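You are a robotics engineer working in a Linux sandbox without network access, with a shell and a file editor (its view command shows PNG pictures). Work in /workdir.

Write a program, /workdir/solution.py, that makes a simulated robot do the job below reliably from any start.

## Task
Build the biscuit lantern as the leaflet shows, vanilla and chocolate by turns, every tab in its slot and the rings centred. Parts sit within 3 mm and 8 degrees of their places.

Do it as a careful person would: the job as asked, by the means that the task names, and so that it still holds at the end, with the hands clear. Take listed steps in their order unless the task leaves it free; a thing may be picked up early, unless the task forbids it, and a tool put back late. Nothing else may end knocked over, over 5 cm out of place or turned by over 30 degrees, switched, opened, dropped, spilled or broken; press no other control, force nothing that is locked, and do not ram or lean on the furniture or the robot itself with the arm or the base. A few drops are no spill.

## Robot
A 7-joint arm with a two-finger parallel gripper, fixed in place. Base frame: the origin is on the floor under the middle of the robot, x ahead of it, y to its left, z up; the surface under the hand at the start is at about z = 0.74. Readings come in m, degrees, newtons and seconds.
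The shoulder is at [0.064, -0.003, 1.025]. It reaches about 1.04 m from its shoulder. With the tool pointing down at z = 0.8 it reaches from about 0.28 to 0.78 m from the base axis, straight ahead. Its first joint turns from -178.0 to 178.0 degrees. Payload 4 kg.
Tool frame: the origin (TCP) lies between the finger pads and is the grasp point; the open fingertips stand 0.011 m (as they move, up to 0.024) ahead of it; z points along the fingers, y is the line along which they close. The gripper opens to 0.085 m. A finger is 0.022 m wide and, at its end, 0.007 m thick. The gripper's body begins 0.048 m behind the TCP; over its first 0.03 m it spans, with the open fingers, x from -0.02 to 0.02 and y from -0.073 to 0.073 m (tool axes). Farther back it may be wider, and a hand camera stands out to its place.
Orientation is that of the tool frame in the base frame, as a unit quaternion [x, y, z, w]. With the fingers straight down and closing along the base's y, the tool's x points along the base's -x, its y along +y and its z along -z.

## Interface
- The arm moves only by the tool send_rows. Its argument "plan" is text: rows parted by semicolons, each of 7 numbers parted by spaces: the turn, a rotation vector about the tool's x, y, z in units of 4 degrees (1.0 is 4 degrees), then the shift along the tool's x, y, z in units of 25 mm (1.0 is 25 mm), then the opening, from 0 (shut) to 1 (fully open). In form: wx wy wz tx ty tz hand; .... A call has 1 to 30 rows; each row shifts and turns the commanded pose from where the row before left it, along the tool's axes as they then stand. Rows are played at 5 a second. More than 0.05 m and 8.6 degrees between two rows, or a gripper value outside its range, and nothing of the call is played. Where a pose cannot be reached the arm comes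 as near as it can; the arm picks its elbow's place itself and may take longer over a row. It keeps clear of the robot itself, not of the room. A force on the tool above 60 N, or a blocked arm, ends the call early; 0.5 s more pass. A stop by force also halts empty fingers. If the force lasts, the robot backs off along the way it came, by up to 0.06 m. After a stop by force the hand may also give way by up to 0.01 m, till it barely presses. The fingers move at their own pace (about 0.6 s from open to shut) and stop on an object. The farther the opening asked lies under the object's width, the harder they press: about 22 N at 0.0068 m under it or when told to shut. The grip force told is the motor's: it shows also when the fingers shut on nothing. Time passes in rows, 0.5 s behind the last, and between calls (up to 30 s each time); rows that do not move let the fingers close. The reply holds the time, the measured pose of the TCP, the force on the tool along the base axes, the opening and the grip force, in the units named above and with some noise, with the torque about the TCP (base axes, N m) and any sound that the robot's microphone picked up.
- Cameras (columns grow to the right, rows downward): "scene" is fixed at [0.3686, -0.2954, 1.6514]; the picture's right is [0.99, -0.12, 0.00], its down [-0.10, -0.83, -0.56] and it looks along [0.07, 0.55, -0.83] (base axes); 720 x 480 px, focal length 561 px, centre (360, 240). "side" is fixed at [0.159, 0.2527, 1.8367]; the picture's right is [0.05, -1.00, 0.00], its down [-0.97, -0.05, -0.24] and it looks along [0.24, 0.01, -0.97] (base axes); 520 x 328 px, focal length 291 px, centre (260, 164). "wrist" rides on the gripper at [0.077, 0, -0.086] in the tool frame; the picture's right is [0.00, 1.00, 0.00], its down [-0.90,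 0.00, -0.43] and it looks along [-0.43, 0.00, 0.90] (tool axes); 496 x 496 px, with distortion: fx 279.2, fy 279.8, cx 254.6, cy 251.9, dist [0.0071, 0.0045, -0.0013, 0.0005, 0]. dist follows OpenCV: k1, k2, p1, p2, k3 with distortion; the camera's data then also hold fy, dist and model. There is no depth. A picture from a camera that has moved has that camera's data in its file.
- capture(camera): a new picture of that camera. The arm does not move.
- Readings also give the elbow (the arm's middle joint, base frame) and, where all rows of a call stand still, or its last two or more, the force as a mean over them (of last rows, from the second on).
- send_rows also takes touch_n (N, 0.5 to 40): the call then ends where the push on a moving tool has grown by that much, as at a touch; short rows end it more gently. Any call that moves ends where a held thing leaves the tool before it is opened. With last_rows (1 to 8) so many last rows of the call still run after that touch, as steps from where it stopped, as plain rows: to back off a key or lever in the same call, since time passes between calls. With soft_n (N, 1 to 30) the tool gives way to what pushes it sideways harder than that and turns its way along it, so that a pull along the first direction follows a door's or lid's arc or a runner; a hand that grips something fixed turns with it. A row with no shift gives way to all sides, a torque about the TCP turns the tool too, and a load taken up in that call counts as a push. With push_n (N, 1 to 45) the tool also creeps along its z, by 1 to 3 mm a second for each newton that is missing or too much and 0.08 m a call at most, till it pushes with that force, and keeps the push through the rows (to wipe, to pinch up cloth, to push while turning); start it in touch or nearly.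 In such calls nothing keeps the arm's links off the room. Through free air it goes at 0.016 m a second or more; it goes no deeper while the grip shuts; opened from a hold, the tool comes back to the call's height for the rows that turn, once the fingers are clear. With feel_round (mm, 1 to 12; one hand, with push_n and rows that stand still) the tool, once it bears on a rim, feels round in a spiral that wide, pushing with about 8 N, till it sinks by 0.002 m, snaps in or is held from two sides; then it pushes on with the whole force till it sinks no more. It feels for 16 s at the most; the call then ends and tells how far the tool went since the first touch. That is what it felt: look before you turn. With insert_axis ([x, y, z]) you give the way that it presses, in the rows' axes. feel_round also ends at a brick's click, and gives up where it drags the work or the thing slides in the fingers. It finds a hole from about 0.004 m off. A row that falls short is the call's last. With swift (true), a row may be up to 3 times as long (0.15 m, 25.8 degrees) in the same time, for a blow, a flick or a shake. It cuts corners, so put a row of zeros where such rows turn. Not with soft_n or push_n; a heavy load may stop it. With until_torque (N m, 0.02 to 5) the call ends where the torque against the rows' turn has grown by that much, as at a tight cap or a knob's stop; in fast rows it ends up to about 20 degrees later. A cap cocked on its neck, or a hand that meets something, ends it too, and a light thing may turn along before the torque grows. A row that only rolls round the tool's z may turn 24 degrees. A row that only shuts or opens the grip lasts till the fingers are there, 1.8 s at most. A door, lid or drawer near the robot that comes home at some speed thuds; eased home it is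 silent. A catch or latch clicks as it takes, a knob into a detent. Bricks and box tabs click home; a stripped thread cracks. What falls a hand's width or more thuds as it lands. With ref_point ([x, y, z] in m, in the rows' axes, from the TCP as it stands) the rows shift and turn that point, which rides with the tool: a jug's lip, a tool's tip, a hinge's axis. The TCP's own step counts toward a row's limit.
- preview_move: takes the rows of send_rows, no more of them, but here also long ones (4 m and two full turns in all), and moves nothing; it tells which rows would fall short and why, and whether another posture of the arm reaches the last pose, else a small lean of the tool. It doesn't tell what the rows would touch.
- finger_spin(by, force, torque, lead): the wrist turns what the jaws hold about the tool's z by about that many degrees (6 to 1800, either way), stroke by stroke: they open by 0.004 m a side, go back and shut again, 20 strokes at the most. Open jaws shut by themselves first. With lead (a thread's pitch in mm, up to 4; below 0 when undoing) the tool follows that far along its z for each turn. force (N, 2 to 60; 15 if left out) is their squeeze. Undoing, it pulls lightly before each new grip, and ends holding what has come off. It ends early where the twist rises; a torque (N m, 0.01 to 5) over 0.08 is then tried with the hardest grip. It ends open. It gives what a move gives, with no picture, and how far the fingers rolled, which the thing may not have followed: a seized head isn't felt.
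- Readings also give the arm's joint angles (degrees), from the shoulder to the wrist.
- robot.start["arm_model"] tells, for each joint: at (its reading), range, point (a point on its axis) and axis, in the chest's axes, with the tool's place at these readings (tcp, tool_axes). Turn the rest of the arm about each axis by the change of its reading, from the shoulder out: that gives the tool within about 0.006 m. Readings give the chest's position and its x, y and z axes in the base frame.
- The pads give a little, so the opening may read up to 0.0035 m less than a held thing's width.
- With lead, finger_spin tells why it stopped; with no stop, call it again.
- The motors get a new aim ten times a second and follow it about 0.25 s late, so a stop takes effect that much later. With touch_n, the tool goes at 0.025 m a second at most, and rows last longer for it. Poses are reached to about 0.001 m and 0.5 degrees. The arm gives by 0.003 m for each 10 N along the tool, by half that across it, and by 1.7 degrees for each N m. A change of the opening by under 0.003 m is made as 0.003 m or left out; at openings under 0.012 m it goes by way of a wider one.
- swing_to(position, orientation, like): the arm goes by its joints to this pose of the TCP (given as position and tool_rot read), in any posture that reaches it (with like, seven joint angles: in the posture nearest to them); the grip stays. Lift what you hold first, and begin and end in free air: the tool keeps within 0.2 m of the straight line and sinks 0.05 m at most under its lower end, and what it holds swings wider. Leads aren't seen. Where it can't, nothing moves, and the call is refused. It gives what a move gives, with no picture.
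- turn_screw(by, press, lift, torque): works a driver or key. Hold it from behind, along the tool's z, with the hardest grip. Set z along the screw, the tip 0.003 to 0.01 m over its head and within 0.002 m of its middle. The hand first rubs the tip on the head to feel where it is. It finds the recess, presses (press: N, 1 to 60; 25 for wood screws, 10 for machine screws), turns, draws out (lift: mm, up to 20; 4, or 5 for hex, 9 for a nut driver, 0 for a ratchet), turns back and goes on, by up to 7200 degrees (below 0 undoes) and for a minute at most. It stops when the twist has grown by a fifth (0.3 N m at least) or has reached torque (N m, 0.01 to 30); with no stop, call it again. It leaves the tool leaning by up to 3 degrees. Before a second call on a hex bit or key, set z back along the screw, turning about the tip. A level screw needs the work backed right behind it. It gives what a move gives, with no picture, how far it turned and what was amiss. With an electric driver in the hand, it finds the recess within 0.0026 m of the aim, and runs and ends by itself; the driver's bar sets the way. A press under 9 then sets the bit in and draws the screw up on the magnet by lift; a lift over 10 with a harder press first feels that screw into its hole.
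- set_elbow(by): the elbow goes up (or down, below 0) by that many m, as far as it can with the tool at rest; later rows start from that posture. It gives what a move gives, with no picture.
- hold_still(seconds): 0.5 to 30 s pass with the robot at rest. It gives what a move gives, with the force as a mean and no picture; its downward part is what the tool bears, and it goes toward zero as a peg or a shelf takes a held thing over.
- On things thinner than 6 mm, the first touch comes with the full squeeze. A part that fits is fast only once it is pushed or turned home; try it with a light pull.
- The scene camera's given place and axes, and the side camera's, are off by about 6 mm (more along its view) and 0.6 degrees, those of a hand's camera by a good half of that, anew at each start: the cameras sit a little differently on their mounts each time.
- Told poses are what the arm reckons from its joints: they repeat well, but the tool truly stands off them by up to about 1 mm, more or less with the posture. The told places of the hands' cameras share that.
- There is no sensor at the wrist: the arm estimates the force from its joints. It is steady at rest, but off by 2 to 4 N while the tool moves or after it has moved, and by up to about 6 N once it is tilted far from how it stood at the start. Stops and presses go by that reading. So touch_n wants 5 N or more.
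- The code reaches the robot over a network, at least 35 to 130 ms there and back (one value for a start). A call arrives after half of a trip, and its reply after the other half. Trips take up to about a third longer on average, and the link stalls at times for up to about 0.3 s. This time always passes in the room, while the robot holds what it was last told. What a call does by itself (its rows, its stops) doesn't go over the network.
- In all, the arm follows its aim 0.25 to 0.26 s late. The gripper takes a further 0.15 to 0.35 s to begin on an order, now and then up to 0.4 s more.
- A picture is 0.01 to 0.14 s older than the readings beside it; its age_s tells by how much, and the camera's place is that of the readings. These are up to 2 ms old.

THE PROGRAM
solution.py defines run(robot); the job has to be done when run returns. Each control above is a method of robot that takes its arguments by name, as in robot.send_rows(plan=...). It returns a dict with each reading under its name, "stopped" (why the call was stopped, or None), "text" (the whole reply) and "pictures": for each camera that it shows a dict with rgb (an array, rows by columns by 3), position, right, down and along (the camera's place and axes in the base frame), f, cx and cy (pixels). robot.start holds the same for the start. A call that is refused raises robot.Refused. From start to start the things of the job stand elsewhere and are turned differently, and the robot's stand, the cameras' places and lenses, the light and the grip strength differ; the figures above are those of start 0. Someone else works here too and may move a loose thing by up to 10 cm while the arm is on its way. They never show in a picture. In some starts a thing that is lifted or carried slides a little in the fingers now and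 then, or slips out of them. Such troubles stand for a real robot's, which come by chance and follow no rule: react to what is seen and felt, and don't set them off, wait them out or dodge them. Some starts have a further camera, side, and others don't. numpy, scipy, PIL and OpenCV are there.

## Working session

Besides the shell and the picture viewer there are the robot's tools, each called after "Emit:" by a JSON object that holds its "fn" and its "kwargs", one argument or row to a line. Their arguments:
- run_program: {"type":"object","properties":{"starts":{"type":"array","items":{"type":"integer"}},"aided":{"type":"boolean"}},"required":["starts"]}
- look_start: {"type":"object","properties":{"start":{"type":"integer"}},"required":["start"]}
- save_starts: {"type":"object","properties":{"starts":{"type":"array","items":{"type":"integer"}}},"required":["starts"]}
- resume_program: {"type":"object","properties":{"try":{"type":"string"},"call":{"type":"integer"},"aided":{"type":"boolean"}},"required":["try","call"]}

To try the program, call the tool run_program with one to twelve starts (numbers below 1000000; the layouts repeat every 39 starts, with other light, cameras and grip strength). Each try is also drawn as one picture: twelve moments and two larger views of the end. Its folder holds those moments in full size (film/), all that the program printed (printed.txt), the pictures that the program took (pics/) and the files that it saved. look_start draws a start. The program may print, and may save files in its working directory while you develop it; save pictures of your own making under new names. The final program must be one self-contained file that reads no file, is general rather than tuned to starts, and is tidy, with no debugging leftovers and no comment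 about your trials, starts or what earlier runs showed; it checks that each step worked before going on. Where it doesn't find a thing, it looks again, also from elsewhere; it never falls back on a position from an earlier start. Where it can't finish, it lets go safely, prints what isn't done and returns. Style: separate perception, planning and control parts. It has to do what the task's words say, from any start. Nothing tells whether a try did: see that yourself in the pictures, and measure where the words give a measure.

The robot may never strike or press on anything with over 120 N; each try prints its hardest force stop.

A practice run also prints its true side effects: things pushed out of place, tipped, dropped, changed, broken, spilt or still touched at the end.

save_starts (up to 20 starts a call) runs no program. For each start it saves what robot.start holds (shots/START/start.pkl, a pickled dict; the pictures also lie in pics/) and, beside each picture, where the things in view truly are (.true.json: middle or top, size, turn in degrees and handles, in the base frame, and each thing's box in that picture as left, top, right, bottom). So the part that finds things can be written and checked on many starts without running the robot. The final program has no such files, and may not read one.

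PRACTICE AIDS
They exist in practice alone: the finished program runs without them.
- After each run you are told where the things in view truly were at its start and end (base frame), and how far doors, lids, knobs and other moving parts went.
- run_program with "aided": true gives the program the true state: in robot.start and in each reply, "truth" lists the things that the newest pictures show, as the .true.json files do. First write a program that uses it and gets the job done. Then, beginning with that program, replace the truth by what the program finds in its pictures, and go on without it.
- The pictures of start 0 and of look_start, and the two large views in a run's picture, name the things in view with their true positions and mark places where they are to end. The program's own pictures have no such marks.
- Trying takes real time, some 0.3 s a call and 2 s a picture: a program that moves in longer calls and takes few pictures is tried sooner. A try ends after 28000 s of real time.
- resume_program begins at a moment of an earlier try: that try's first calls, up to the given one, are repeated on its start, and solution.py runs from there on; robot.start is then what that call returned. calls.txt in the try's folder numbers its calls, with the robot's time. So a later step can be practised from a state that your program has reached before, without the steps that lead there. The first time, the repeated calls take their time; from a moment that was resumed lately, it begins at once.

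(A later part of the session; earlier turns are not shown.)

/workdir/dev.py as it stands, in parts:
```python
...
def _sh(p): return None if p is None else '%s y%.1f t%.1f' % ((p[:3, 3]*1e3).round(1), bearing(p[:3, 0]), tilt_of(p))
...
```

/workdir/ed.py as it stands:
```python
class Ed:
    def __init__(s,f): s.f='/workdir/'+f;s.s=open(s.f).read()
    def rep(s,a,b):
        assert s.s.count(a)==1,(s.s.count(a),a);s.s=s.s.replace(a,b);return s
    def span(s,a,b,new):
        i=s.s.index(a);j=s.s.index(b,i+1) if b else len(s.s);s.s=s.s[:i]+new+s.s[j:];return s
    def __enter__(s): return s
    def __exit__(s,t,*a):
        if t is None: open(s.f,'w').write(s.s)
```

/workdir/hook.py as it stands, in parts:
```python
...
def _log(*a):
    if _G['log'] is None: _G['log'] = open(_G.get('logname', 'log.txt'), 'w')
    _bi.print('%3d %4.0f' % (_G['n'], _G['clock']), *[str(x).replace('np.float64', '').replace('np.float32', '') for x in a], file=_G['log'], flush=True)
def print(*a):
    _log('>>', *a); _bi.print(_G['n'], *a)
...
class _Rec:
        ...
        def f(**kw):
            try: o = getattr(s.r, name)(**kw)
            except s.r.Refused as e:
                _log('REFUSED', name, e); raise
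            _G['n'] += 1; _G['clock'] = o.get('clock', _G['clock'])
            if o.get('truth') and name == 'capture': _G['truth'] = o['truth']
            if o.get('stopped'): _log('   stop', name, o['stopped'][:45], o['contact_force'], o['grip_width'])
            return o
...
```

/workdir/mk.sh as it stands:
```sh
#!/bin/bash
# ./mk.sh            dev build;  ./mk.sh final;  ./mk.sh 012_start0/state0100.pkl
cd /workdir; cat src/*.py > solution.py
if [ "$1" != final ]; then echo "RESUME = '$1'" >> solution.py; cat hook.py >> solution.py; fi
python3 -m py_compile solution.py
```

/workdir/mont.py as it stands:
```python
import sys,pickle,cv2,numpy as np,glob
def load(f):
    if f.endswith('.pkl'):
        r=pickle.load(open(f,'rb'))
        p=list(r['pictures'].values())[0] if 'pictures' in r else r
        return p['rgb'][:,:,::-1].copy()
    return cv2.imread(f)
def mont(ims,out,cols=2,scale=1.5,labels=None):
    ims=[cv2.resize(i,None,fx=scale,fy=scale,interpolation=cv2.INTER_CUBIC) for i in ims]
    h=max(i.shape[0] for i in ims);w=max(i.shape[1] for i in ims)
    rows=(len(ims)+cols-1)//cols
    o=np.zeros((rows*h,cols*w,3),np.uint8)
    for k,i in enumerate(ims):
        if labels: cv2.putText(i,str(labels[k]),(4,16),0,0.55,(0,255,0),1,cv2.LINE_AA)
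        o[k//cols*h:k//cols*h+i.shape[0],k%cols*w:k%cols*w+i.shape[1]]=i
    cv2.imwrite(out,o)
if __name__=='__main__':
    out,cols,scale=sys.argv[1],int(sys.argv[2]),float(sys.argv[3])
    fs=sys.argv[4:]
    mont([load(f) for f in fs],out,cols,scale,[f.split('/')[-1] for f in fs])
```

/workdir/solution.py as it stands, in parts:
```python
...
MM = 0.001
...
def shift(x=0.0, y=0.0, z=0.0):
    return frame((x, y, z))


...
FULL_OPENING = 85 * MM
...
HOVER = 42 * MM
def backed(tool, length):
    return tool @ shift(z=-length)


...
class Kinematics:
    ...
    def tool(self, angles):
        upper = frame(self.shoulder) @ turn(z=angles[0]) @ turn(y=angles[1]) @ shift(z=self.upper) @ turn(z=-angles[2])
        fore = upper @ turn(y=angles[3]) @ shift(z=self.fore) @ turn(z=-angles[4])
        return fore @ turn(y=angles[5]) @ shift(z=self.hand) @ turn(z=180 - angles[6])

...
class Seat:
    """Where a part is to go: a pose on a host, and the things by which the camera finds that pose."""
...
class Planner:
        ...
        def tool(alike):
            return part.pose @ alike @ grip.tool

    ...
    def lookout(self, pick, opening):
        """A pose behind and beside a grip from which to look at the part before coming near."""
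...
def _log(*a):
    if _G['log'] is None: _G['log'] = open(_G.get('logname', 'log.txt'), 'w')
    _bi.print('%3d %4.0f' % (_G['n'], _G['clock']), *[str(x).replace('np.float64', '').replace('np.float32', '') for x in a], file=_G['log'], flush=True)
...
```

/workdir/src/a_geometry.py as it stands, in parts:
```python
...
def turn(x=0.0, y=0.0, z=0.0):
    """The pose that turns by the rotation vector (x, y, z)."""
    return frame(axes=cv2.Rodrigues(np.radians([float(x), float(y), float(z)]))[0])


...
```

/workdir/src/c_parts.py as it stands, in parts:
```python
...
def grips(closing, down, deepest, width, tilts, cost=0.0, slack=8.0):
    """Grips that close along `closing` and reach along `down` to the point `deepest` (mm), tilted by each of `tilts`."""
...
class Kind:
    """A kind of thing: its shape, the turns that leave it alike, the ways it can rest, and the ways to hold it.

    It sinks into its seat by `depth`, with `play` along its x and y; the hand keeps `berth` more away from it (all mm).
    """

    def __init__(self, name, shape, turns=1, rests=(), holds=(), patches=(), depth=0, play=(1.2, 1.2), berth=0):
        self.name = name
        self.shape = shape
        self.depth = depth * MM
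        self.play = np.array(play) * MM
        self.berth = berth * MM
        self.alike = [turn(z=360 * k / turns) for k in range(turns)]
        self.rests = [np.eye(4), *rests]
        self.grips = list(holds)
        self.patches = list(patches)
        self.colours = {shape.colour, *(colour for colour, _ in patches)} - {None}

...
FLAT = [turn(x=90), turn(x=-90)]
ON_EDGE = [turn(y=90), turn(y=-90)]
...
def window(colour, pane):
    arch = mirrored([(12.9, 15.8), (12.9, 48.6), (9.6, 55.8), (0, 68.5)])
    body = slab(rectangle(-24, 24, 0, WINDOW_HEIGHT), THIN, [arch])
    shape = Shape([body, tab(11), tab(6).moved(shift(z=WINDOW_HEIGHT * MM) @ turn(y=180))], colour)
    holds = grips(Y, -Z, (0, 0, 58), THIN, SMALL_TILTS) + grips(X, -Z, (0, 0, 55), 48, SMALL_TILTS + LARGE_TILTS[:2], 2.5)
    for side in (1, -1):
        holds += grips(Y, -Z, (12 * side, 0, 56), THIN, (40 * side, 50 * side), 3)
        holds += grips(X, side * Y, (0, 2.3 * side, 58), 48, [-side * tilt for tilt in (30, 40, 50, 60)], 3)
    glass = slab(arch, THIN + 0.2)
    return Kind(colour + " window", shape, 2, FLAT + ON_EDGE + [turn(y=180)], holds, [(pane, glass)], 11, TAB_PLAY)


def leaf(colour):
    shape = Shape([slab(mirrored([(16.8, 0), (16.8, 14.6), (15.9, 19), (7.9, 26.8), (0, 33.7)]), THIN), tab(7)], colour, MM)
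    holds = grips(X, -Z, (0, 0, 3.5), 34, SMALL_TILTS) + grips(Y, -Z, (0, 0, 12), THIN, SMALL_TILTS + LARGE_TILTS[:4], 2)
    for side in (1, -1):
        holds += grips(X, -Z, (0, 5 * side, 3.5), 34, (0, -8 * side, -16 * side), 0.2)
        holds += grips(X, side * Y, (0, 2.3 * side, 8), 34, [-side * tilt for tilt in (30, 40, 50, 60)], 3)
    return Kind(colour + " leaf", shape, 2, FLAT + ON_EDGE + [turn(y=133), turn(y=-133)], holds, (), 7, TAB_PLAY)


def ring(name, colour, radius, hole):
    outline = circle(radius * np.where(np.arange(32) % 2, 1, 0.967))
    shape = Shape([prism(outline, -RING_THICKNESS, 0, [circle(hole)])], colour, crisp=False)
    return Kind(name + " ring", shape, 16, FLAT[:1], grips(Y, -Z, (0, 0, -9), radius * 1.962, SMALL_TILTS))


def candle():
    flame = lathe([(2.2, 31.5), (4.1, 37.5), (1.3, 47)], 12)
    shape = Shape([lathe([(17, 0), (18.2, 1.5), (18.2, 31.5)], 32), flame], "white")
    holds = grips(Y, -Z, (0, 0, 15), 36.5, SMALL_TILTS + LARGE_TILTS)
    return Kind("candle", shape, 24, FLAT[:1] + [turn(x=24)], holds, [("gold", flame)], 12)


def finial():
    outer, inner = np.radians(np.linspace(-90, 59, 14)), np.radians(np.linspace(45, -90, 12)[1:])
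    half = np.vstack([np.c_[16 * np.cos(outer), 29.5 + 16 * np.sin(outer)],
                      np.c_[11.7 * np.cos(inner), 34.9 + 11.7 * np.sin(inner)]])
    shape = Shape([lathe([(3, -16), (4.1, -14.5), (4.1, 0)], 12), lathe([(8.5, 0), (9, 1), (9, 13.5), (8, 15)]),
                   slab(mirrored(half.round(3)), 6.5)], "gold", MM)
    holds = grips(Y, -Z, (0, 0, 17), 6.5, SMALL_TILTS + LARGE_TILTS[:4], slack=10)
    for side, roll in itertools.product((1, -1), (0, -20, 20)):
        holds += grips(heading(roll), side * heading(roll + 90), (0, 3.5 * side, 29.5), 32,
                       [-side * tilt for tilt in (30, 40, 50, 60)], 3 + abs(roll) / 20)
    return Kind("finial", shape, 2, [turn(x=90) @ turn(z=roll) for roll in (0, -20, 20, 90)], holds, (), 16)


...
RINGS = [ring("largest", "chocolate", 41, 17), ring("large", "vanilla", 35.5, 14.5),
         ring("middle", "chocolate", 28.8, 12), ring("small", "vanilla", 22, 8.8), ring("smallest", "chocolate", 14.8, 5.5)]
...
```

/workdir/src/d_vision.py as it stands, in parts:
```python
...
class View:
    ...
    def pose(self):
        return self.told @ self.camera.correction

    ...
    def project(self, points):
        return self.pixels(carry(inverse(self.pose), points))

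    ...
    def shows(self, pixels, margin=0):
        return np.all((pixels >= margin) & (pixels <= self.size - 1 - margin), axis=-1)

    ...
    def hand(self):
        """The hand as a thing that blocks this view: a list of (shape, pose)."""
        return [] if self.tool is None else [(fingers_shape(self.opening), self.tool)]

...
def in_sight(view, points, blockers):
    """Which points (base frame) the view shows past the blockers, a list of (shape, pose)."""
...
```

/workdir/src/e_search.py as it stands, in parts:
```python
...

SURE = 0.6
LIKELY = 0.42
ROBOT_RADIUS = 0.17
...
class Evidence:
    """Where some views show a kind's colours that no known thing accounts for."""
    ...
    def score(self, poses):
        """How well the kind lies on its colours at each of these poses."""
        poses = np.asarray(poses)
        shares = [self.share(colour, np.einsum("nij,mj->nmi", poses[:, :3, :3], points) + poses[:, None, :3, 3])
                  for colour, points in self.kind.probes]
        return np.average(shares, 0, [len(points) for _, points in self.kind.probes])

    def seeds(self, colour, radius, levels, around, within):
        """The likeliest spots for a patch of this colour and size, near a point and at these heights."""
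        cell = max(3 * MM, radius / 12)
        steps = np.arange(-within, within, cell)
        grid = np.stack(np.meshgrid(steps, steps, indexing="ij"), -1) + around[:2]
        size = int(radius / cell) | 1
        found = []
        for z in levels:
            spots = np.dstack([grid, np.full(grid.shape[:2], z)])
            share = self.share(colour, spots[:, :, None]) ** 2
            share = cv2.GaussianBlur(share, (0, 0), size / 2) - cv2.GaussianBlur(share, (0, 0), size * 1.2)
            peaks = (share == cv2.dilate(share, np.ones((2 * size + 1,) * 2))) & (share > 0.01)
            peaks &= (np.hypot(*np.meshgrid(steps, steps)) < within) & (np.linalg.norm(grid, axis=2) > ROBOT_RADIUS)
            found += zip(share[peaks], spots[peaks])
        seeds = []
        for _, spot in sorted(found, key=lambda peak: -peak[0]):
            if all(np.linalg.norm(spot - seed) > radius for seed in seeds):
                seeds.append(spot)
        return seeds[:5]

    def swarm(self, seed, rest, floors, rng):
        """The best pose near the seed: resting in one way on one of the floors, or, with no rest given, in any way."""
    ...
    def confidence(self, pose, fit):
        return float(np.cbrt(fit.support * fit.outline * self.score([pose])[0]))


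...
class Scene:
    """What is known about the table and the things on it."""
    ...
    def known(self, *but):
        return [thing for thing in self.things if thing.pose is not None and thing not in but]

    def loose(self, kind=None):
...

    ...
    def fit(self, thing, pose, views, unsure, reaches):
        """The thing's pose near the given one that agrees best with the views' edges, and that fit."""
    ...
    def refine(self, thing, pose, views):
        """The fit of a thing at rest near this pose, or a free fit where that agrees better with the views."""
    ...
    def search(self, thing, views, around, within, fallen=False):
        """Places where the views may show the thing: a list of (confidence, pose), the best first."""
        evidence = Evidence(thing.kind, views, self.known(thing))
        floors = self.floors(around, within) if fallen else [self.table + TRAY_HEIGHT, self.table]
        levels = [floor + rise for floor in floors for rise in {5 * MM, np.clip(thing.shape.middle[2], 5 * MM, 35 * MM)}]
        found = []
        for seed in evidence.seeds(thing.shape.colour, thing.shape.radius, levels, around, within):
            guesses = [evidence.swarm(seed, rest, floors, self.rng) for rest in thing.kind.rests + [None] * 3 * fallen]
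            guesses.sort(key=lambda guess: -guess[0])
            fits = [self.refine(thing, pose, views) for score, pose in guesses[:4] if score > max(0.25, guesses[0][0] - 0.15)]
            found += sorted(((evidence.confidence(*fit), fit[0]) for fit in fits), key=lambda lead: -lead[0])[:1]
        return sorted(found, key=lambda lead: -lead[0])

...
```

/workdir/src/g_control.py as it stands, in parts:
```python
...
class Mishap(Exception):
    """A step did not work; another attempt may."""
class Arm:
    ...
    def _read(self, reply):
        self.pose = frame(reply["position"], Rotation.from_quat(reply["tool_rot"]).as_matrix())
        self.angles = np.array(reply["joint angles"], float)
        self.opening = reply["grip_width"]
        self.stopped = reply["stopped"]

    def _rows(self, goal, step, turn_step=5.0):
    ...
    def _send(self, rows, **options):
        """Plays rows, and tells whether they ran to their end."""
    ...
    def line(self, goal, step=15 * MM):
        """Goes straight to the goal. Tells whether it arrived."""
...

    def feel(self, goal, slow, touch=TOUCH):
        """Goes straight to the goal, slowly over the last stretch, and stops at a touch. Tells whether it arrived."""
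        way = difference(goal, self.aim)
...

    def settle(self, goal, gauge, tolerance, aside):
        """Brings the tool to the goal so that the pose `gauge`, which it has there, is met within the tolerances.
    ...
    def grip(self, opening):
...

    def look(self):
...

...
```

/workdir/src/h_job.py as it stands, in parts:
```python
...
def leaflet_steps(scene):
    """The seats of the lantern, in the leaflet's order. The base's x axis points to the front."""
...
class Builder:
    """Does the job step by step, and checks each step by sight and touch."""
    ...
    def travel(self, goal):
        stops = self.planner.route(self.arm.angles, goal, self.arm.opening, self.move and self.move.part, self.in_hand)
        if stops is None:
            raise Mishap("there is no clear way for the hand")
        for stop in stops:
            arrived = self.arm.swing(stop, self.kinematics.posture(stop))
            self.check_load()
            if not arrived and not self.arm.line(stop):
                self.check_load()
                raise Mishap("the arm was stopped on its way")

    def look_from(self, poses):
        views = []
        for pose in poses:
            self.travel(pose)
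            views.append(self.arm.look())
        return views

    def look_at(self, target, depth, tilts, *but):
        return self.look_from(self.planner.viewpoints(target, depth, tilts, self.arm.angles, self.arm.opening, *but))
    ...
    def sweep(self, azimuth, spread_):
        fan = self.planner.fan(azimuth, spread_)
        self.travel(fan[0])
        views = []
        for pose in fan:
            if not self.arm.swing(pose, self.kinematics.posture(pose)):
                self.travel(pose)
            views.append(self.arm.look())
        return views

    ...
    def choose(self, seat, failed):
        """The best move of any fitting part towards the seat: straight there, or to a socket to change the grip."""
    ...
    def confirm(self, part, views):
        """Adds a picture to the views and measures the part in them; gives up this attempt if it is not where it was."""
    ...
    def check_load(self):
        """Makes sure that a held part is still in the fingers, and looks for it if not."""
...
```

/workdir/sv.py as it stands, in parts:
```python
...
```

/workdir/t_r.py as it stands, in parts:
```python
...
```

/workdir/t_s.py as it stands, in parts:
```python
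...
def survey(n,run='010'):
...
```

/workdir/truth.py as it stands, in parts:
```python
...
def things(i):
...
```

View /workdir/v/a.png

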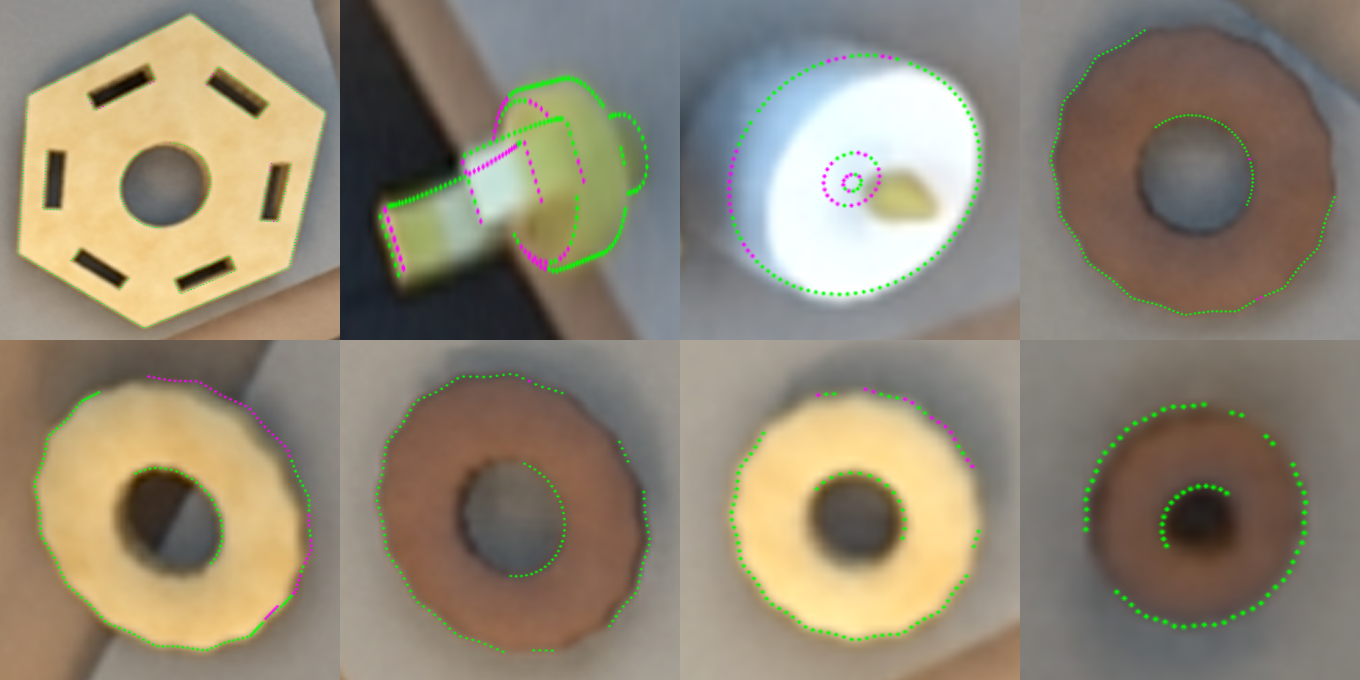

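```bash
cd /workdir; export OMP_NUM_THREADS=1; python3 - <<'E'
from ed import Ed
with Ed('src/e_search.py') as e:
    e.rep('''        return float(np.cbrt(fit.support * fit.outline * self.score([pose])[0]))''','''        return float(fit.support ** 0.6 * (fit.outline * self.score([pose])[0]) ** 0.2)''')
    e.rep('SURE = 0.6\nLIKELY = 0.42','SURE = 0.65\nLIKELY = 0.5')
    e.rep("if score > max(0.25, guesses[0][0] - 0.15)]","if score > max(0.2, guesses[0][0] - 0.25)]")
E
cat > t_a.py <<'E'
from t_s import *
from dev import _sh
corr,th=pickle.load(open('sv11.pkl','rb'));cam,V=survey(11);cam.correction=corr;S=Scene()
for t,(k,p) in zip(S.things,th): t.pose=p
t=S.loose(RINGS[2])[0];c=t.middle;t.pose=None
print([(a['name'],a['centre'],a['tilt']) for a in truth.things(11) if 'ring' in a['name']])
E=Evidence(t.kind,V,S.known())
for seed in E.seeds('chocolate',t.shape.radius,[.745,.755],c,.1):
    for rest in t.kind.rests:
        sc,p=E.swarm(seed,rest,[.75,.74],S.rng);q,f=S.refine(t,p,V);print(seed,round(sc,2),_sh(p),'->',_sh(q),np.round([f.support,f.key,f.outline,E.confidence(q,f)],2))
vs=sorted([v for v in V if v.shows(v.project(c),30) and in_sight(v,c[None],v.hand())[0]],key=lambda v:np.linalg.norm(v.pose[:3,3]-c))
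ims=[]
for v in vs[:4]:
    x,y=v.project(c).astype(int);ims.append(cv2.resize(cv2.getRectSubPix(v.rgb[:,:,::-1].astype(np.uint8),(100,100),(int(x),int(y))),(300,300),interpolation=cv2.INTER_CUBIC))
mont(ims,'v/a.png',4,1,None)
E
python3 t_a.py
```

```text
[('largest ring biscuit', [0.207, 0.617, 0.755], 0), ('large ring biscuit', [0.134, 0.797, 0.755], 16)]
[-0.023  0.723  0.745] 0.28 [-16.  717.8 751. ] y-40.8 t0.0 -> [-17.3 717.4 751. ] y-41.0 t0.0 [0.39 0.43 0.09 0.27]
[-0.023  0.723  0.745] 0.35 [-22.5 707.4 778.2] y-169.8 t90.0 -> [-22.5 703.2 778.2] y-166.0 t90.0 [0.42 0.44 0.19 0.34]
```

View /workdir/v/a.png

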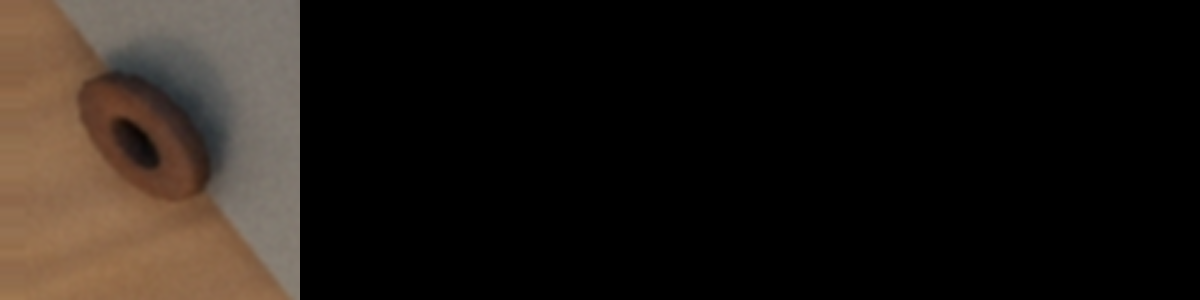

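```bash
cd /workdir; export OMP_NUM_THREADS=1; python3 - <<'E'
from ed import Ed
with Ed('src/c_parts.py') as e:
    e.rep('the ways it can rest, and the ways to hold it.','the ways it can rest flat or lean, and the ways to hold it.')
    e.rep('turns=1, rests=(), holds=()','turns=1, rests=(), leans=(), holds=()')
    e.rep('''        self.grips = list(holds)
''','''        self.leans = list(leans)
        self.grips = list(holds)
''')
    e.rep('FLAT + ON_EDGE + [turn(y=180)], holds,','FLAT + ON_EDGE, [turn(y=180)], holds,')
    e.rep('FLAT + ON_EDGE + [turn(y=133), turn(y=-133)], holds','FLAT + ON_EDGE, [turn(y=133), turn(y=-133)], holds')
    e.rep('16, FLAT[:1], grips(','16, (), [turn(x=20), turn(x=90)], grips(')
    e.rep('24, FLAT[:1] + [turn(x=24)], holds','24, FLAT[:1], [turn(x=24)], holds')
    e.rep('shape, 2, [turn(x=90) @','shape, 2, (), [turn(x=90) @')
with Ed('src/e_search.py') as e:
    e.rep('for rest in thing.kind.rests + [None] * 3 * fallen]','for rest in rests]')
    e.rep('''        found = []
        for seed in evidence.seeds(thing.shape.colour''','''        rests = thing.kind.rests + thing.kind.leans + [None] * 3 * fallen
        found = []
        for seed in evidence.seeds(thing.shape.colour''')
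E
./mk.sh; python3 t_r.py 4 11 2>&1 | sed 's/np.float64//g' | cut -c1-170 | grep -v "ring\b.*tilt 0.0"
```

```text
4 [('scene', array([0.47 , 0.082])), ('wrist', array([0.47 , 0.101])), ('side', array([0.457, 0.107]))] 1.0
True True [469.2  99.8 764. ] yaw -120.0 tilt 0.0 True [ 455.7 -170.6  740.2] yaw -88.9 tilt 0.0 4.4
leaflet [-159.6  226.    -0.2] yaw 1.6 tilt 0.0 5.1
   roof [366.9 356.8 763.8] yaw -122.5 tilt 0.0 [(0.66, 366, 356), (0.19, 630, 483)] 6.3
   finial [ 286.4 -135.   766.9] yaw -23.3 tilt 0.0 [(0.73, 286, -134)] 8.4
   candle [314.6 -78.3 749.5] yaw -89.9 tilt 0.0 [(0.54, 314, -78), (0.24, 730, 270), (0.22, 718, 262)] 14.1
11 [('scene', array([0.305, 0.427])), ('wrist', False), ('side', array([0.312, 0.445]))] 0.7
True True [297.2 438.2 764. ] yaw -135.0 tilt 0.0 True [492.5 234.1 740.4] yaw -42.6 tilt 0.0 3.7
leaflet [-174.3  252.8   -0.4] yaw 9.7 tilt 0.0 4.4
   roof [ 67.5 519.4 764.4] yaw -72.7 tilt 0.0 [(0.67, 67, 519), (0.33, 138, 843)] 5.5
   finial [526.6 209.  766.6] yaw 130.8 tilt 0.0 [(0.67, 526, 208)] 7.6
   candle [281.7 218.1 747. ] yaw 55.3 tilt 26.2 [(0.64, 281, 218), (0.44, 292, 699), (0.41, 367, 819)] 13.3
   large ring [134.4 798.7 761.7] yaw -119.8 tilt 13.8 [(0.6, 134, 798), (0.29, -81, 598)] 17.8
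   middle ring [-21.7 716.3 761.3] yaw -159.2 tilt 23.4 [(0.51, -21, 716), (0.27, 61, 653)] 20.5
```

Emit:
{"fn": "run_program", "kwargs": {
  "starts": [4,1,2],
  "aided": true
}}

```text
start 4: the program ran to its end; ended at 1052 s after 523 calls; force stops 0; side effects: lantern roof broken; picture: runs/013_start4/film.png
truly, at the start (base frame, m): vanilla window biscuit middle [0.553, -0.083, 0.799], turned -89.0 degrees; chocolate leaf biscuit middle [0.418, -0.086, 0.775], turned -89.0 degrees; chocolate window biscuit middle [0.488, -0.085, 0.799], turned -89.0 degrees; vanilla leaf biscuit middle [0.358, -0.087, 0.775], turned -89.0 degrees; vanilla window biscuit middle [0.555, -0.168, 0.799], turned -89.0 degrees; chocolate leaf biscuit middle [0.42, -0.171, 0.775], turned -89.0 degrees; chocolate window biscuit middle [0.49, -0.17, 0.799], turned -89.0 degrees; vanilla leaf biscuit middle [0.36, -0.172, 0.775], turned -89.0 degrees; vanilla window biscuit middle [0.557, -0.253, 0.799], turned -89.0 degrees; chocolate leaf biscuit middle [0.422, -0.256, 0.775], turned -89.0 degrees; chocolate window biscuit middle [0.492, -0.255, 0.799], turned -89.0 degrees; vanilla leaf biscuit middle [0.362, -0.257, 0.775], turned -89.0 degrees; battery candle middle [0.315, -0.078, 0.774], turned -41.0 degrees; roof biscuit middle [0.367, 0.357, 0.757], turned -92.0 degrees; largest ring biscuit middle [0.537, 0.309, 0.755], turned -7.0 degrees; large ring biscuit middle [0.615, 0.43, 0.755], turned -175.0 degrees
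truly, at the end (base frame, m): vanilla window biscuit middle [0.422, 0.1, 0.801], turned -90.0 degrees; chocolate leaf biscuit middle [0.418, -0.086, 0.775], turned -89.0 degrees; chocolate window biscuit middle [0.447, 0.059, 0.801], turned 150.0 degrees; vanilla leaf biscuit middle [0.358, -0.087, 0.775], turned -89.0 degrees; vanilla window biscuit middle [0.495, 0.058, 0.801], turned -150.0 degrees; chocolate leaf biscuit middle [0.42, -0.171, 0.775], turned -89.0 degrees; chocolate window biscuit middle [0.519, 0.101, 0.801], turned 90.0 degrees; vanilla leaf biscuit middle [0.36, -0.172, 0.775], turned -89.0 degrees; vanilla window biscuit middle [0.495, 0.141, 0.801], turned 150.0 degrees; chocolate leaf biscuit middle [0.422, -0.256, 0.775], turned -89.0 degrees; chocolate window biscuit middle [0.446, 0.14, 0.801], turned -150.0 degrees; vanilla leaf biscuit middle [0.362, -0.257, 0.775], turned -89.0 degrees; battery candle middle [0.47, 0.1, 0.776], turned -97.0 degrees; roof biscuit middle [0.362, 0.353, 0.757], turned -90.0 degrees; largest ring biscuit middle [0.537, 0.309, 0.755], turned -7.0 degrees; large ring biscuit middle [0.615, 0.43, 0.755], turned -175.0 degrees
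264 Trying again: the base is out of sight.
273 Trying again: the roof was not where it was seen.
314 Trying again: the roof was not where it was seen.
355 Trying again: the roof was not where it was seen.
396 Trying again: the roof was not where it was seen.
437 Trying again: the roof was not where it was seen.
483 Trying again: the fingers did not get hold of the roof.
486 Trying again: the roof was not where it was seen.
522 Trying again: the roof was not found.
522 Not done: the roof could not be put in its place. Not in place: roof, largest ring, large ring, middle ring, small ring, smallest ring, chocolate leaf, vanilla leaf, chocolate leaf, vanilla leaf, chocolate leaf, vanilla leaf, finial.

start 1: the program ran to its end; ended at 1023 s after 570 calls; force stops 0; side effects: lantern roof broken; picture: runs/013_start1/film.png
truly, at the start (base frame, m): vanilla window biscuit middle [0.631, 0.335, 0.799], turned -48.0 degrees; chocolate leaf biscuit middle [0.531, 0.244, 0.775], turned -48.0 degrees; chocolate window biscuit middle [0.583, 0.291, 0.799], turned -48.0 degrees; vanilla leaf biscuit middle [0.487, 0.203, 0.775], turned -48.0 degrees; vanilla window biscuit middle [0.688, 0.272, 0.799], turned -48.0 degrees; chocolate leaf biscuit middle [0.589, 0.181, 0.775], turned -48.0 degrees; chocolate window biscuit middle [0.64, 0.228, 0.799], turned -48.0 degrees; vanilla leaf biscuit middle [0.544, 0.14, 0.775], turned -48.0 degrees; vanilla window biscuit middle [0.745, 0.21, 0.799], turned -48.0 degrees; chocolate leaf biscuit middle [0.646, 0.118, 0.775], turned -48.0 degrees; chocolate window biscuit middle [0.698, 0.166, 0.799], turned -48.0 degrees; vanilla leaf biscuit middle [0.602, 0.078, 0.775], turned -48.0 degrees; battery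 candle middle [0.428, 0.158, 0.774], turned -169.0 degrees; roof biscuit middle [0.162, 0.512, 0.757], turned -49.0 degrees; largest ring biscuit middle [0.319, 0.613, 0.755], turned -49.0 degrees; large ring biscuit middle [0.223, 0.75, 0.755], turned 117.0 degrees
truly, at the end (base frame, m): vanilla window biscuit middle [0.369, 0.369, 0.801], turned -45.0 degrees; chocolate leaf biscuit middle [0.531, 0.244, 0.775], turned -48.0 degrees; chocolate window biscuit middle [0.415, 0.355, 0.802], turned -165.0 degrees; vanilla leaf biscuit middle [0.487, 0.203, 0.775], turned -48.0 degrees; vanilla window biscuit middle [0.45, 0.391, 0.801], turned -105.0 degrees; chocolate leaf biscuit middle [0.589, 0.181, 0.775], turned -48.0 degrees; chocolate window biscuit middle [0.437, 0.436, 0.801], turned 135.0 degrees; vanilla leaf biscuit middle [0.544, 0.14, 0.775], turned -48.0 degrees; vanilla window biscuit middle [0.391, 0.45, 0.801], turned 15.0 degrees; chocolate leaf biscuit middle [0.646, 0.118, 0.775], turned -48.0 degrees; chocolate window biscuit middle [0.357, 0.416, 0.801], turned -104.0 degrees; vanilla leaf biscuit middle [0.602, 0.078, 0.775], turned -48.0 degrees; battery candle middle [0.403, 0.404, 0.776], turned -32.0 degrees; roof biscuit middle [0.408, 0.401, 0.857], turned -45.0 degrees; largest ring biscuit middle [0.319, 0.613, 0.755], turned -49.0 degrees; large ring biscuit middle [0.223, 0.75, 0.755], turned 117.0 degrees
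286 Trying again: the roof does not go into its seat.
294 Trying again: the roof has moved.
299 Trying again: the roof was not where it was seen.
341 Trying again: the roof was not where it was seen.
388 Trying again: the fingers did not get hold of the roof.
463 Trying again: the roof was not found.
494 Trying again: the roof was not found.
525 Trying again: the roof was not found.
525 Not done: the roof could not be put in its place. Not in place: roof, largest ring, large ring, middle ring, small ring, smallest ring, chocolate leaf, vanilla leaf, chocolate leaf, vanilla leaf, chocolate leaf, vanilla leaf, finial.

start 2: the program ran to its end; ended at 28 s after 19 calls; force stops 0; side effects: none; picture: runs/013_start2/film.png
truly, at the start (base frame, m): vanilla window biscuit middle [0.616, 0.268, 0.799], turned -43.0 degrees; chocolate leaf biscuit middle [0.524, 0.169, 0.775], turned -43.0 degrees; chocolate window biscuit middle [0.572, 0.22, 0.799], turned -43.0 degrees; vanilla leaf biscuit middle [0.483, 0.125, 0.775], turned -43.0 degrees; vanilla window biscuit middle [0.678, 0.21, 0.799], turned -43.0 degrees; chocolate leaf biscuit middle [0.586, 0.111, 0.775], turned -43.0 degrees; chocolate window biscuit middle [0.634, 0.162, 0.799], turned -43.0 degrees; vanilla leaf biscuit middle [0.546, 0.067, 0.775], turned -43.0 degrees; vanilla window biscuit middle [0.741, 0.152, 0.799], turned -43.0 degrees; chocolate leaf biscuit middle [0.649, 0.053, 0.775], turned -43.0 degrees; chocolate window biscuit middle [0.696, 0.105, 0.799], turned -43.0 degrees; vanilla leaf biscuit middle [0.608, 0.009, 0.775], turned -43.0 degrees; battery candle middle [0.39, 0.101, 0.774], turned -71.0 degrees; roof biscuit middle [0.209, 0.404, 0.757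], turned 141.0 degrees; largest ring biscuit middle [0.307, 0.535, 0.755], turned -118.0 degrees; large ring biscuit middle [0.266, 0.672, 0.755], turned 75.0 degrees
truly, at the end (base frame, m): vanilla window biscuit middle [0.616, 0.268, 0.799], turned -43.0 degrees; chocolate leaf biscuit middle [0.524, 0.169, 0.775], turned -43.0 degrees; chocolate window biscuit middle [0.572, 0.22, 0.799], turned -43.0 degrees; vanilla leaf biscuit middle [0.483, 0.125, 0.775], turned -43.0 degrees; vanilla window biscuit middle [0.678, 0.21, 0.799], turned -43.0 degrees; chocolate leaf biscuit middle [0.586, 0.111, 0.775], turned -43.0 degrees; chocolate window biscuit middle [0.634, 0.162, 0.799], turned -43.0 degrees; vanilla leaf biscuit middle [0.546, 0.067, 0.775], turned -43.0 degrees; vanilla window biscuit middle [0.741, 0.152, 0.799], turned -43.0 degrees; chocolate leaf biscuit middle [0.649, 0.053, 0.775], turned -43.0 degrees; chocolate window biscuit middle [0.696, 0.105, 0.799], turned -43.0 degrees; vanilla leaf biscuit middle [0.608, 0.009, 0.775], turned -43.0 degrees; battery candle middle [0.39, 0.101, 0.774], turned -71.0 degrees; roof biscuit middle [0.209, 0.404, 0.757], turned 141.0 degrees; largest ring biscuit middle [0.307, 0.535, 0.755], turned -118.0 degrees; large ring biscuit middle [0.266, 0.672, 0.755], turned 75.0 degrees
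16 Not done: the arm was stopped on its way. Not in place: all parts.
```

```bash
cd /workdir; awk '$1>=240 && $1<=275' runs/013_start4/log.txt | cut -c1-170; echo; awk '$1>=215 && $1<=300' runs/013_start1/log.txt | cut -c1-170; tail -1 runs/013_start1/log.txt; echo; cat runs/013_start2/log.txt | cut -c1-170
```

```text
241  461  settle [-0.5 -0.4 0.4 -0.2 -0.1 -0.3]
242  462    stop send_rows stopped in row 5: the force on the tool chang [-1.2, 0.8, -0.2] 0.0403
242  462  feel False left 7.8
243  464  shut 40.3
251  474  settle [-0.1 -0.3 0.0 0.1 -0.8 0.5]
252  476    stop send_rows stopped in row 6: the force on the tool chang [0.2, 1.6, -0.8] 0.0403
252  476  feel False left 8.0
253  477  shut 40.3
256  480  settle [0.1 -0.1 -0.9 0.4 -0.5 -0.5]
257  482    stop send_rows stopped in row 5: the force on the tool chang [0.3, -0.7, -0.6] 0.0403
257  482  feel False left 7.3
258  482  shut 40.3
260  483  held 0.51/0.43 [-0.1 -0.2 -0.6 0.7 -1.0 0.4] dent 2.1 1.0s T[0.  0.2 0.4] y29 t1
260  483  follow False 0.41/0.88 [0.0 0.0 0.0 0.0 0.0 0.0] T?
264  494  base False [469.7 100.1 763.2] y179.9 t0.0 [(0.26, 0.34)]
264  494 >> Trying again: the base is out of sight.
266  508  feel True left 2.3
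268  512 CHOOSE roof [368.  357.8 765.8] y-122.5 t0.8 w46 cost 0.5 lean 1/0 [93  0 40 98] [111   0  43 -39]  0.4s
271  523  track True 0.34/0.33 0.54/0.51 0.39/0.37 0.54/0.50 [(0.48, 0.54)] [4.2 0.1 -1.0 4.7 11.8 3.4] T[ 0.1 -1.7  0.9] y-28 t0
273  526  track False 0.45/0.42 0.42/0.40 [] [0.0 0.0 0.0 0.0 0.0 0.0] T[ 0.1 -1.7  0.9] y-28 t0
273  526 >> Trying again: the roof was not where it was seen.

216  443  settle [0.0 -0.2 -0.3 -0.1 -0.5 -0.0]
217  445    stop send_rows stopped in row 5: the force on the tool chang [-1.0, -0.6, 4.1] 0.0406
217  445  feel False left 7.3
218  446  shut 40.6
223  451  settle [-0.2 -0.1 -0.2 0.3 -0.4 0.1]
224  453    stop send_rows stopped in row 6: the force on the tool chang [-0.8, -0.8, 2.8] 0.0406
224  453  feel False left 7.1
225  454  shut 40.6
227  455  held 0.55/0.47 [0.3 -0.2 0.0 0.6 -1.0 0.8] dent 2.4 0.9s T[-1.2  0.4  0.7] y29 t1
227  455  follow True 0.70/0.83 [0.2 -0.6 -0.0 -0.0 -0.0 0.1] T?
229  458  settle [-0.0 0.0 -0.5 0.1 -0.5 -0.3]
230  460    stop send_rows stopped in row 6: the force on the tool chang [0.8, -0.4, 3.7] 0.0403
230  460  feel False left 7.2
231  461  shut 40.3
239  470  settle [-0.4 0.8 -0.2 0.1 -0.5 -0.0]
240  472    stop send_rows stopped in row 7: the force on the tool chang [-0.7, 1.1, 4.2] 0.0403
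240  472  feel False left 6.9
241  473  shut 40.3
246  479  settle [0.0 0.0 -0.4 -0.3 -0.5 0.1]
247  481    stop send_rows stopped in row 5: the force on the tool chang [-0.4, -0.8, 3.4] 0.0403
247  481  feel False left 7.0
248  482  shut 40.3
250  483  held 0.52/0.43 [1.0 -0.4 -0.9 0.8 -0.7 0.6] dent 1.8 0.9s T[-0.3  0.6  1.3] y28 t0
250  483  follow True 0.64/0.80 [-0.1 -0.2 -0.2 -0.0 -0.0 0.0] T?
257  492  settle [0.7 -0.2 0.0 0.0 -0.1 -0.3]
258  494    stop send_rows stopped in row 6: the force on the tool chang [-0.1, 0.0, 4.3] 0.04
258  494  feel False left 7.8
259  495  shut 40.0
261  497  settle [0.1 0.0 -0.5 -0.0 -0.3 -0.2]
262  499    stop send_rows stopped in row 6: the force on the tool chang [-0.1, 0.3, 2.8] 0.04
262  499  feel False left 7.8
263  500  shut 40.0
271  509  settle [0.2 0.6 0.9 -0.3 -0.6 0.2]
272  511    stop send_rows stopped in row 6: the force on the tool chang [1.0, -0.4, 4.4] 0.0397
272  511  feel False left 7.9
273  512  shut 39.7
278  518  settle [0.1 0.1 -0.3 -0.2 -1.1 -0.3]
279  520    stop send_rows stopped in row 7: the force on the tool chang [-0.1, -0.3, 2.5] 0.039
279  520  feel False left 7.6
280  520  shut 39.0
283  524  settle [0.1 -0.2 -0.5 -0.4 -0.6 -0.5]
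284  526    stop send_rows stopped in row 7: the force on the tool chang [-1.5, -0.7, 4.2] 0.039
284  526  feel False left 7.5
285  527  shut 39.0
286  528 >> Trying again: the roof does not go into its seat.
286  528  route [(0.907), (0.817)] 0.3s
289  536  feel True left 0.4
291  539 CHOOSE roof [162.3 512.  765.3] y-19.5 t0.1 w46 cost 0.6 lean 0/0 [ 81   0  48 110] [ 89   0  54 -30]  0.4s
294  547  track True 0.60/0.60 0.39/0.37 0.50/0.47 0.60/0.60 [(0.55, 0.6)] [6.8 0.4 -2.4 0.7 8.5 2.1] T[ 3.9 -1.5 -1. ] y-29 t0
294  547 >> Trying again: the roof has moved.
294  547 CHOOSE roof [168.8 510.1 762.9] y-17.3 t8.6 w46 cost 0.3 lean 9/0 [ 91 -12  41   5] [ 74   0  61 -94]  0.1s
297  555  track True 0.58/0.59 0.49/0.45 0.38/0.39 0.58/0.59 [(0.55, 0.58)] [-0.0 -1.4 -0.8 -3.2 1.0 -2.6] T[ 3.1 -3.1 -1.8] y28 t0
299  556  track False 0.51/0.47 0.45/0.41 0.41/0.37 0.42/0.38 [] [0.0 0.0 0.0 0.0 0.0 0.0] T[ 3.1 -3.1 -1.8] y28 t0
299  556 >> Trying again: the roof was not where it was seen.
526 1022 END real 1664 cpu 82

  2    0  base True [401.7 337.9 772.3] y105.1 t0.0 [(0.87, 0.97), (0.28, 0.45), (0.23, 0.42)]
 15   24 REFUSED swing_to it found no way there; nothing moved
 15   24  swing False [ 94.3  29.4  -0.6  64.6   0.3  86.  -90.4] [102.66  29.36   0.    64.66   0.    85.98  90.  ]
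 15   24 REFUSED swing_to it found no way there; nothing moved
 15   24  swing False [ 94.3  29.4  -0.6  64.6   0.3  86.  -90.4] [102.66  29.36   0.    64.66   0.    85.98  90.  ]
 16   27    stop send_rows stopped in row 10: the arm was blocked (arm n [-0.4, 0.9, -0.7] 0.0853
 16   27 >> Not done: the arm was stopped on its way. Not in place: all parts.
 17   28 END real 34 cpu 1
```

```bash
cd /workdir; export OMP_NUM_THREADS=1; awk '$1>=192 && $1<=241' runs/013_start4/log.txt | cut -c1-170; python3 sv.py 013_start4 0.94 3 $(grep -E "track|held" runs/013_start4/log.txt | awk '$1>205 && $1<262{print $1}' | head -4) raw 260 273 && echo ok
```

```text
192  399  follow True 0.84/0.86 [0.1 -0.1 0.1 0.0 0.0 -0.1] T?
192  399  seated candle True 0.79/0.79 0.85/0.78 [-0.1 0.1 -0.0 0.0 0.0 0.0] T[-0.4 -0.2 -1. ] y7 t0
192  399  seated vanilla window True 0.84/0.82 0.86/0.85 [0.2 -0.1 -0.0 -0.0 -0.0 0.2] T[ 0.2 -0.9 -0.1] y0 t0
192  399  seated vanilla window True 0.73/0.72 0.71/0.74 [0.7 -0.8 0.1 0.0 -0.0 0.2] T[-0.6 -0.1  0.2] y0 t0
192  399  seated vanilla window True 0.81/0.71 0.83/0.79 [-0.4 -0.3 0.1 0.0 -0.0 -1.4] T[-0.3  0.2  0.1] y-1 t0
192  399  seated chocolate window True 0.70/0.63 0.74/0.71 [0.9 0.5 0.1 0.0 -0.0 0.8] T[-0.1 -1.1  0.2] y1 t0
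192  399  seated chocolate window True 0.65/0.62 0.69/0.67 [1.1 -1.1 0.1 0.0 0.0 -1.0] T[-0.2  0.1  0.1] y-1 t0
192  399  seated chocolate window True 0.72/0.71 0.71/0.69 [-0.2 -0.6 -0.0 -0.0 0.0 0.4] T[-0.1 -1.5 -0.1] y-1 t0
192  399 ==== STEP 7 roof
192  399 CHOOSE roof [367.  356.9 763.9] y117.5 t0.0 w46 cost 0.6 lean 0/0 [108   0  31 -81] [111   0  43 -39]  0.4s
195  404  track True 0.96/0.96 0.96/0.94 0.96/0.94 0.96/0.96 [(0.77, 0.96)] [0.0 -0.3 -0.6 -0.0 0.0 -0.0] T[ 0.2  0.  -0.7] y30 t0
197  406  track True 0.94/0.95 0.93/0.94 0.93/0.94 0.96/0.97 [(0.79, 0.96)] [0.2 -0.0 0.2 0.0 0.0 -0.0] T[ 0.2  0.2 -0.5] y29 t0
198  407  settle [-0.1 0.4 0.1 -0.1 0.0 -0.0]
199  410  feel True [-0.3 -0.1 -0.2 -0.2 0.1 0.0]
200  412  shut 42.8
201  414  route [(0.958), (0.898)] 0.2s
204  418  held 0.84/0.87 [-0.9 -0.3 0.4 0.3 -0.1 -0.5] dent 3.0 0.0s T[-0.6  0.1 -0.4] y29 t0
204  418  follow True 0.57/0.91 [-0.0 -0.1 -0.0 -0.0 0.0 0.1] T?
206  421  feel True left 9.3
207  421  held 0.85/0.87 [0.2 0.1 0.1 0.0 0.1 -0.1] dent 3.0 0.0s T[-0.6 -0.2 -0.3] y30 t0
207  421  follow True 0.70/0.73 [-0.4 1.1 -0.8 -0.0 -0.0 -0.1] T?
210  425  settle [-0.1 0.2 0.9 0.2 0.2 -0.0]
211  426    stop send_rows stopped in row 5: the force on the tool chang [0.1, -0.2, 0.5] 0.0423
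211  426  feel False left 6.6
212  427  shut 42.3
220  436  settle [-0.1 0.1 -0.3 -0.5 -0.3 -0.0]
221  438    stop send_rows stopped in row 6: the force on the tool chang [0.8, 0.2, 0.5] 0.0412
221  438  feel False left 7.1
222  439  shut 41.2
230  448  settle [0.1 0.5 0.2 -0.3 -0.5 0.1]
231  450    stop send_rows stopped in row 5: the force on the tool chang [1.1, -0.2, 0.1] 0.0409
231  450  feel False left 6.9
232  451  shut 40.9
234  452  held 0.50/0.43 [1.0 -0.5 -1.4 1.3 -0.5 0.7] dent 1.6 0.8s T[ 0.4 -0.1  1.5] y29 t1
234  452  follow True 0.63/0.72 [0.2 -1.2 0.5 -0.0 -0.0 -0.0] T?
241  461  settle [-0.5 -0.4 0.4 -0.2 -0.1 -0.3]
ok
```

View /workdir/v/a.png

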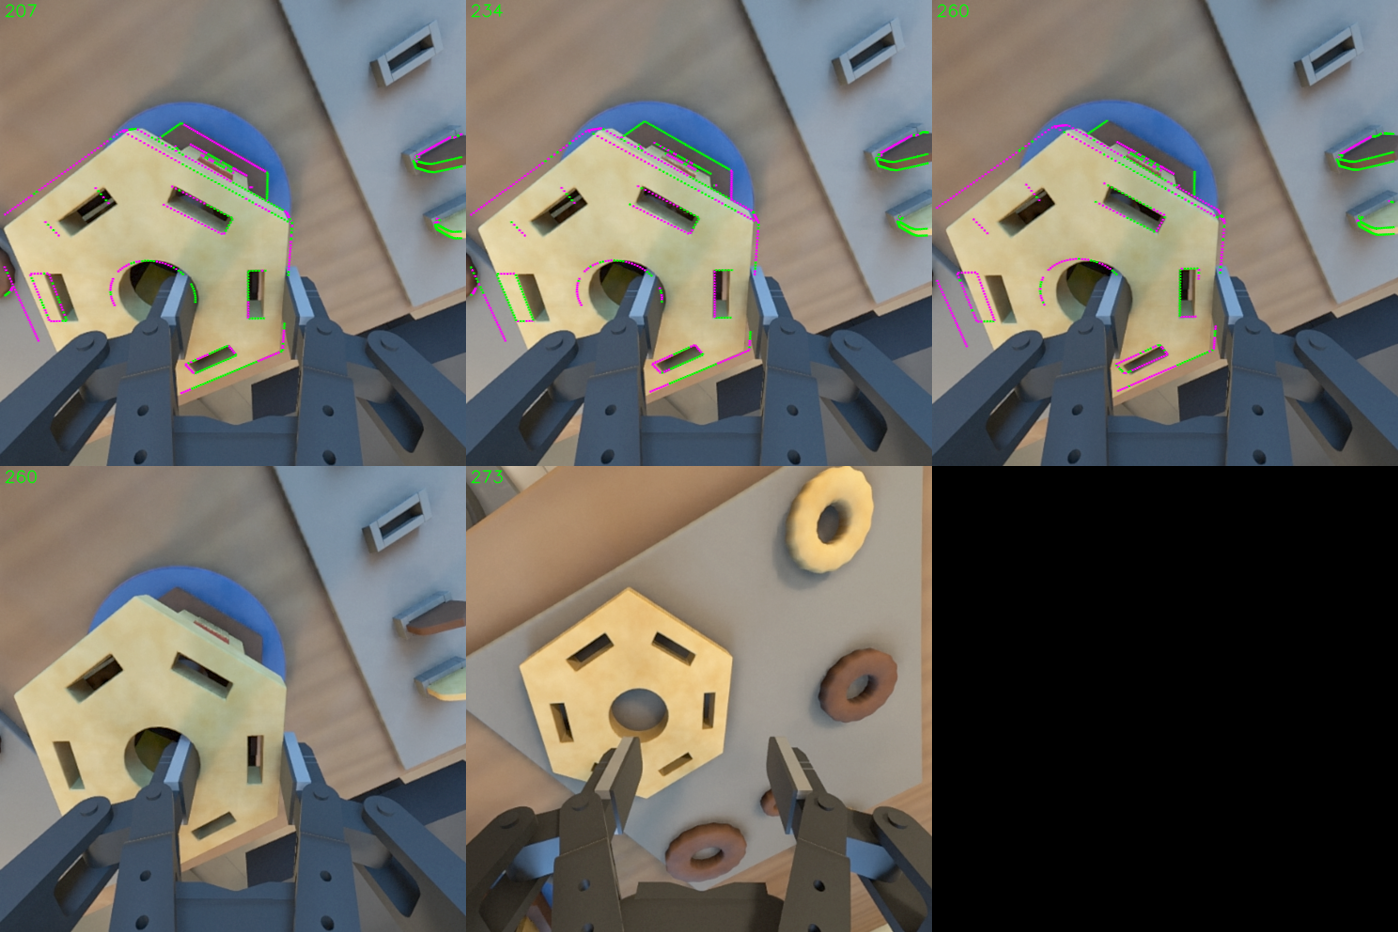

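```bash
cd /workdir; export OMP_NUM_THREADS=1; python3 - <<'E'
from ed import Ed
with Ed('src/g_control.py') as e:
    e.rep('''        self.stopped = reply["stopped"]
''','''        self.squeeze = reply["grasp_force"]
        self.stopped = reply["stopped"]
''')
with Ed('src/h_job.py') as e:
    e.span('''        for stop in stops:
''','    def look_from','''        for stop in stops:
            self.swing(stop)

    def swing(self, goal, splits=2):
        """Swings to the goal, in stages where the robot finds no way at one go."""
        posture = self.kinematics.posture(goal)
        arrived = self.arm.swing(goal, posture)
        self.check_load()
        if not arrived and not splits:
            raise Mishap("the arm was stopped on its way")
        if not arrived:
            self.swing(self.kinematics.tool((self.arm.angles + posture) / 2 * (1, 1, 0, 1, 1, 1, 1)), splits - 1)
            self.swing(goal, splits - 1)

''')
    e.rep('''            if not self.arm.swing(pose, self.kinematics.posture(pose)):
                self.travel(pose)
''','''            self.swing(pose)
''')
E
./mk.sh; cat >> solution.py <<'E'

def build(self):
    self.survey(); self.seats = leaflet_steps(self.scene); arm = self.arm; S = self.scene
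    def g(o, extra=0):
        arm.asked = o; arm._send([np.zeros(6)]*(1+extra))
    for k, w in ((7, None), (1, None), (13, None), (9, None), (12, None), (0, None), (8, None), (19, None)):
        seat = self.seats[k]
        if k > 7: seat = Seat(seat.kind, S.base, shift(z=.02))
        try:
            move = self.choose(seat, []); part = move.part; views = []
            arm.grip(move.grip.approach_opening)
            self.travel(self.planner.lookout(move.pick, arm.opening)); self.confirm(part, views)
            self.travel(backed(move.pick, HOVER)); self.confirm(part, views)
        except Mishap as m:
            print(m); continue
        hover = backed(move.pick, HOVER)
        arm.settle(hover, hover, (1.5 * MM, 0.6 * MM), 4 * MM * hover[:3, 1]); arm.feel(move.pick, 6 * MM)
        W = move.grip.width; arm.look()
        for d in (2, 1, 0.5, 0, -0.5, -1, -1.5, -2, -1, 0, -2.5, -3, -2, -1):
            g(min(W+6*MM, FULL_OPENING)); g(W+d*MM); a = (arm.opening, arm.squeeze); g(W+d*MM, 5)
            _log('  W %.1f d %.1f: open %.2f f %.1f | open %.2f f %.1f' % (W*1e3, d, (a[0]-W)*1e3, a[1], (arm.opening-W)*1e3, arm.squeeze))
            if d in (-1, -2, -3): arm.look()
        g(move.grip.approach_opening); arm.line(hover); arm.look()
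Builder.build = build
E
```

```text
(no output)
```

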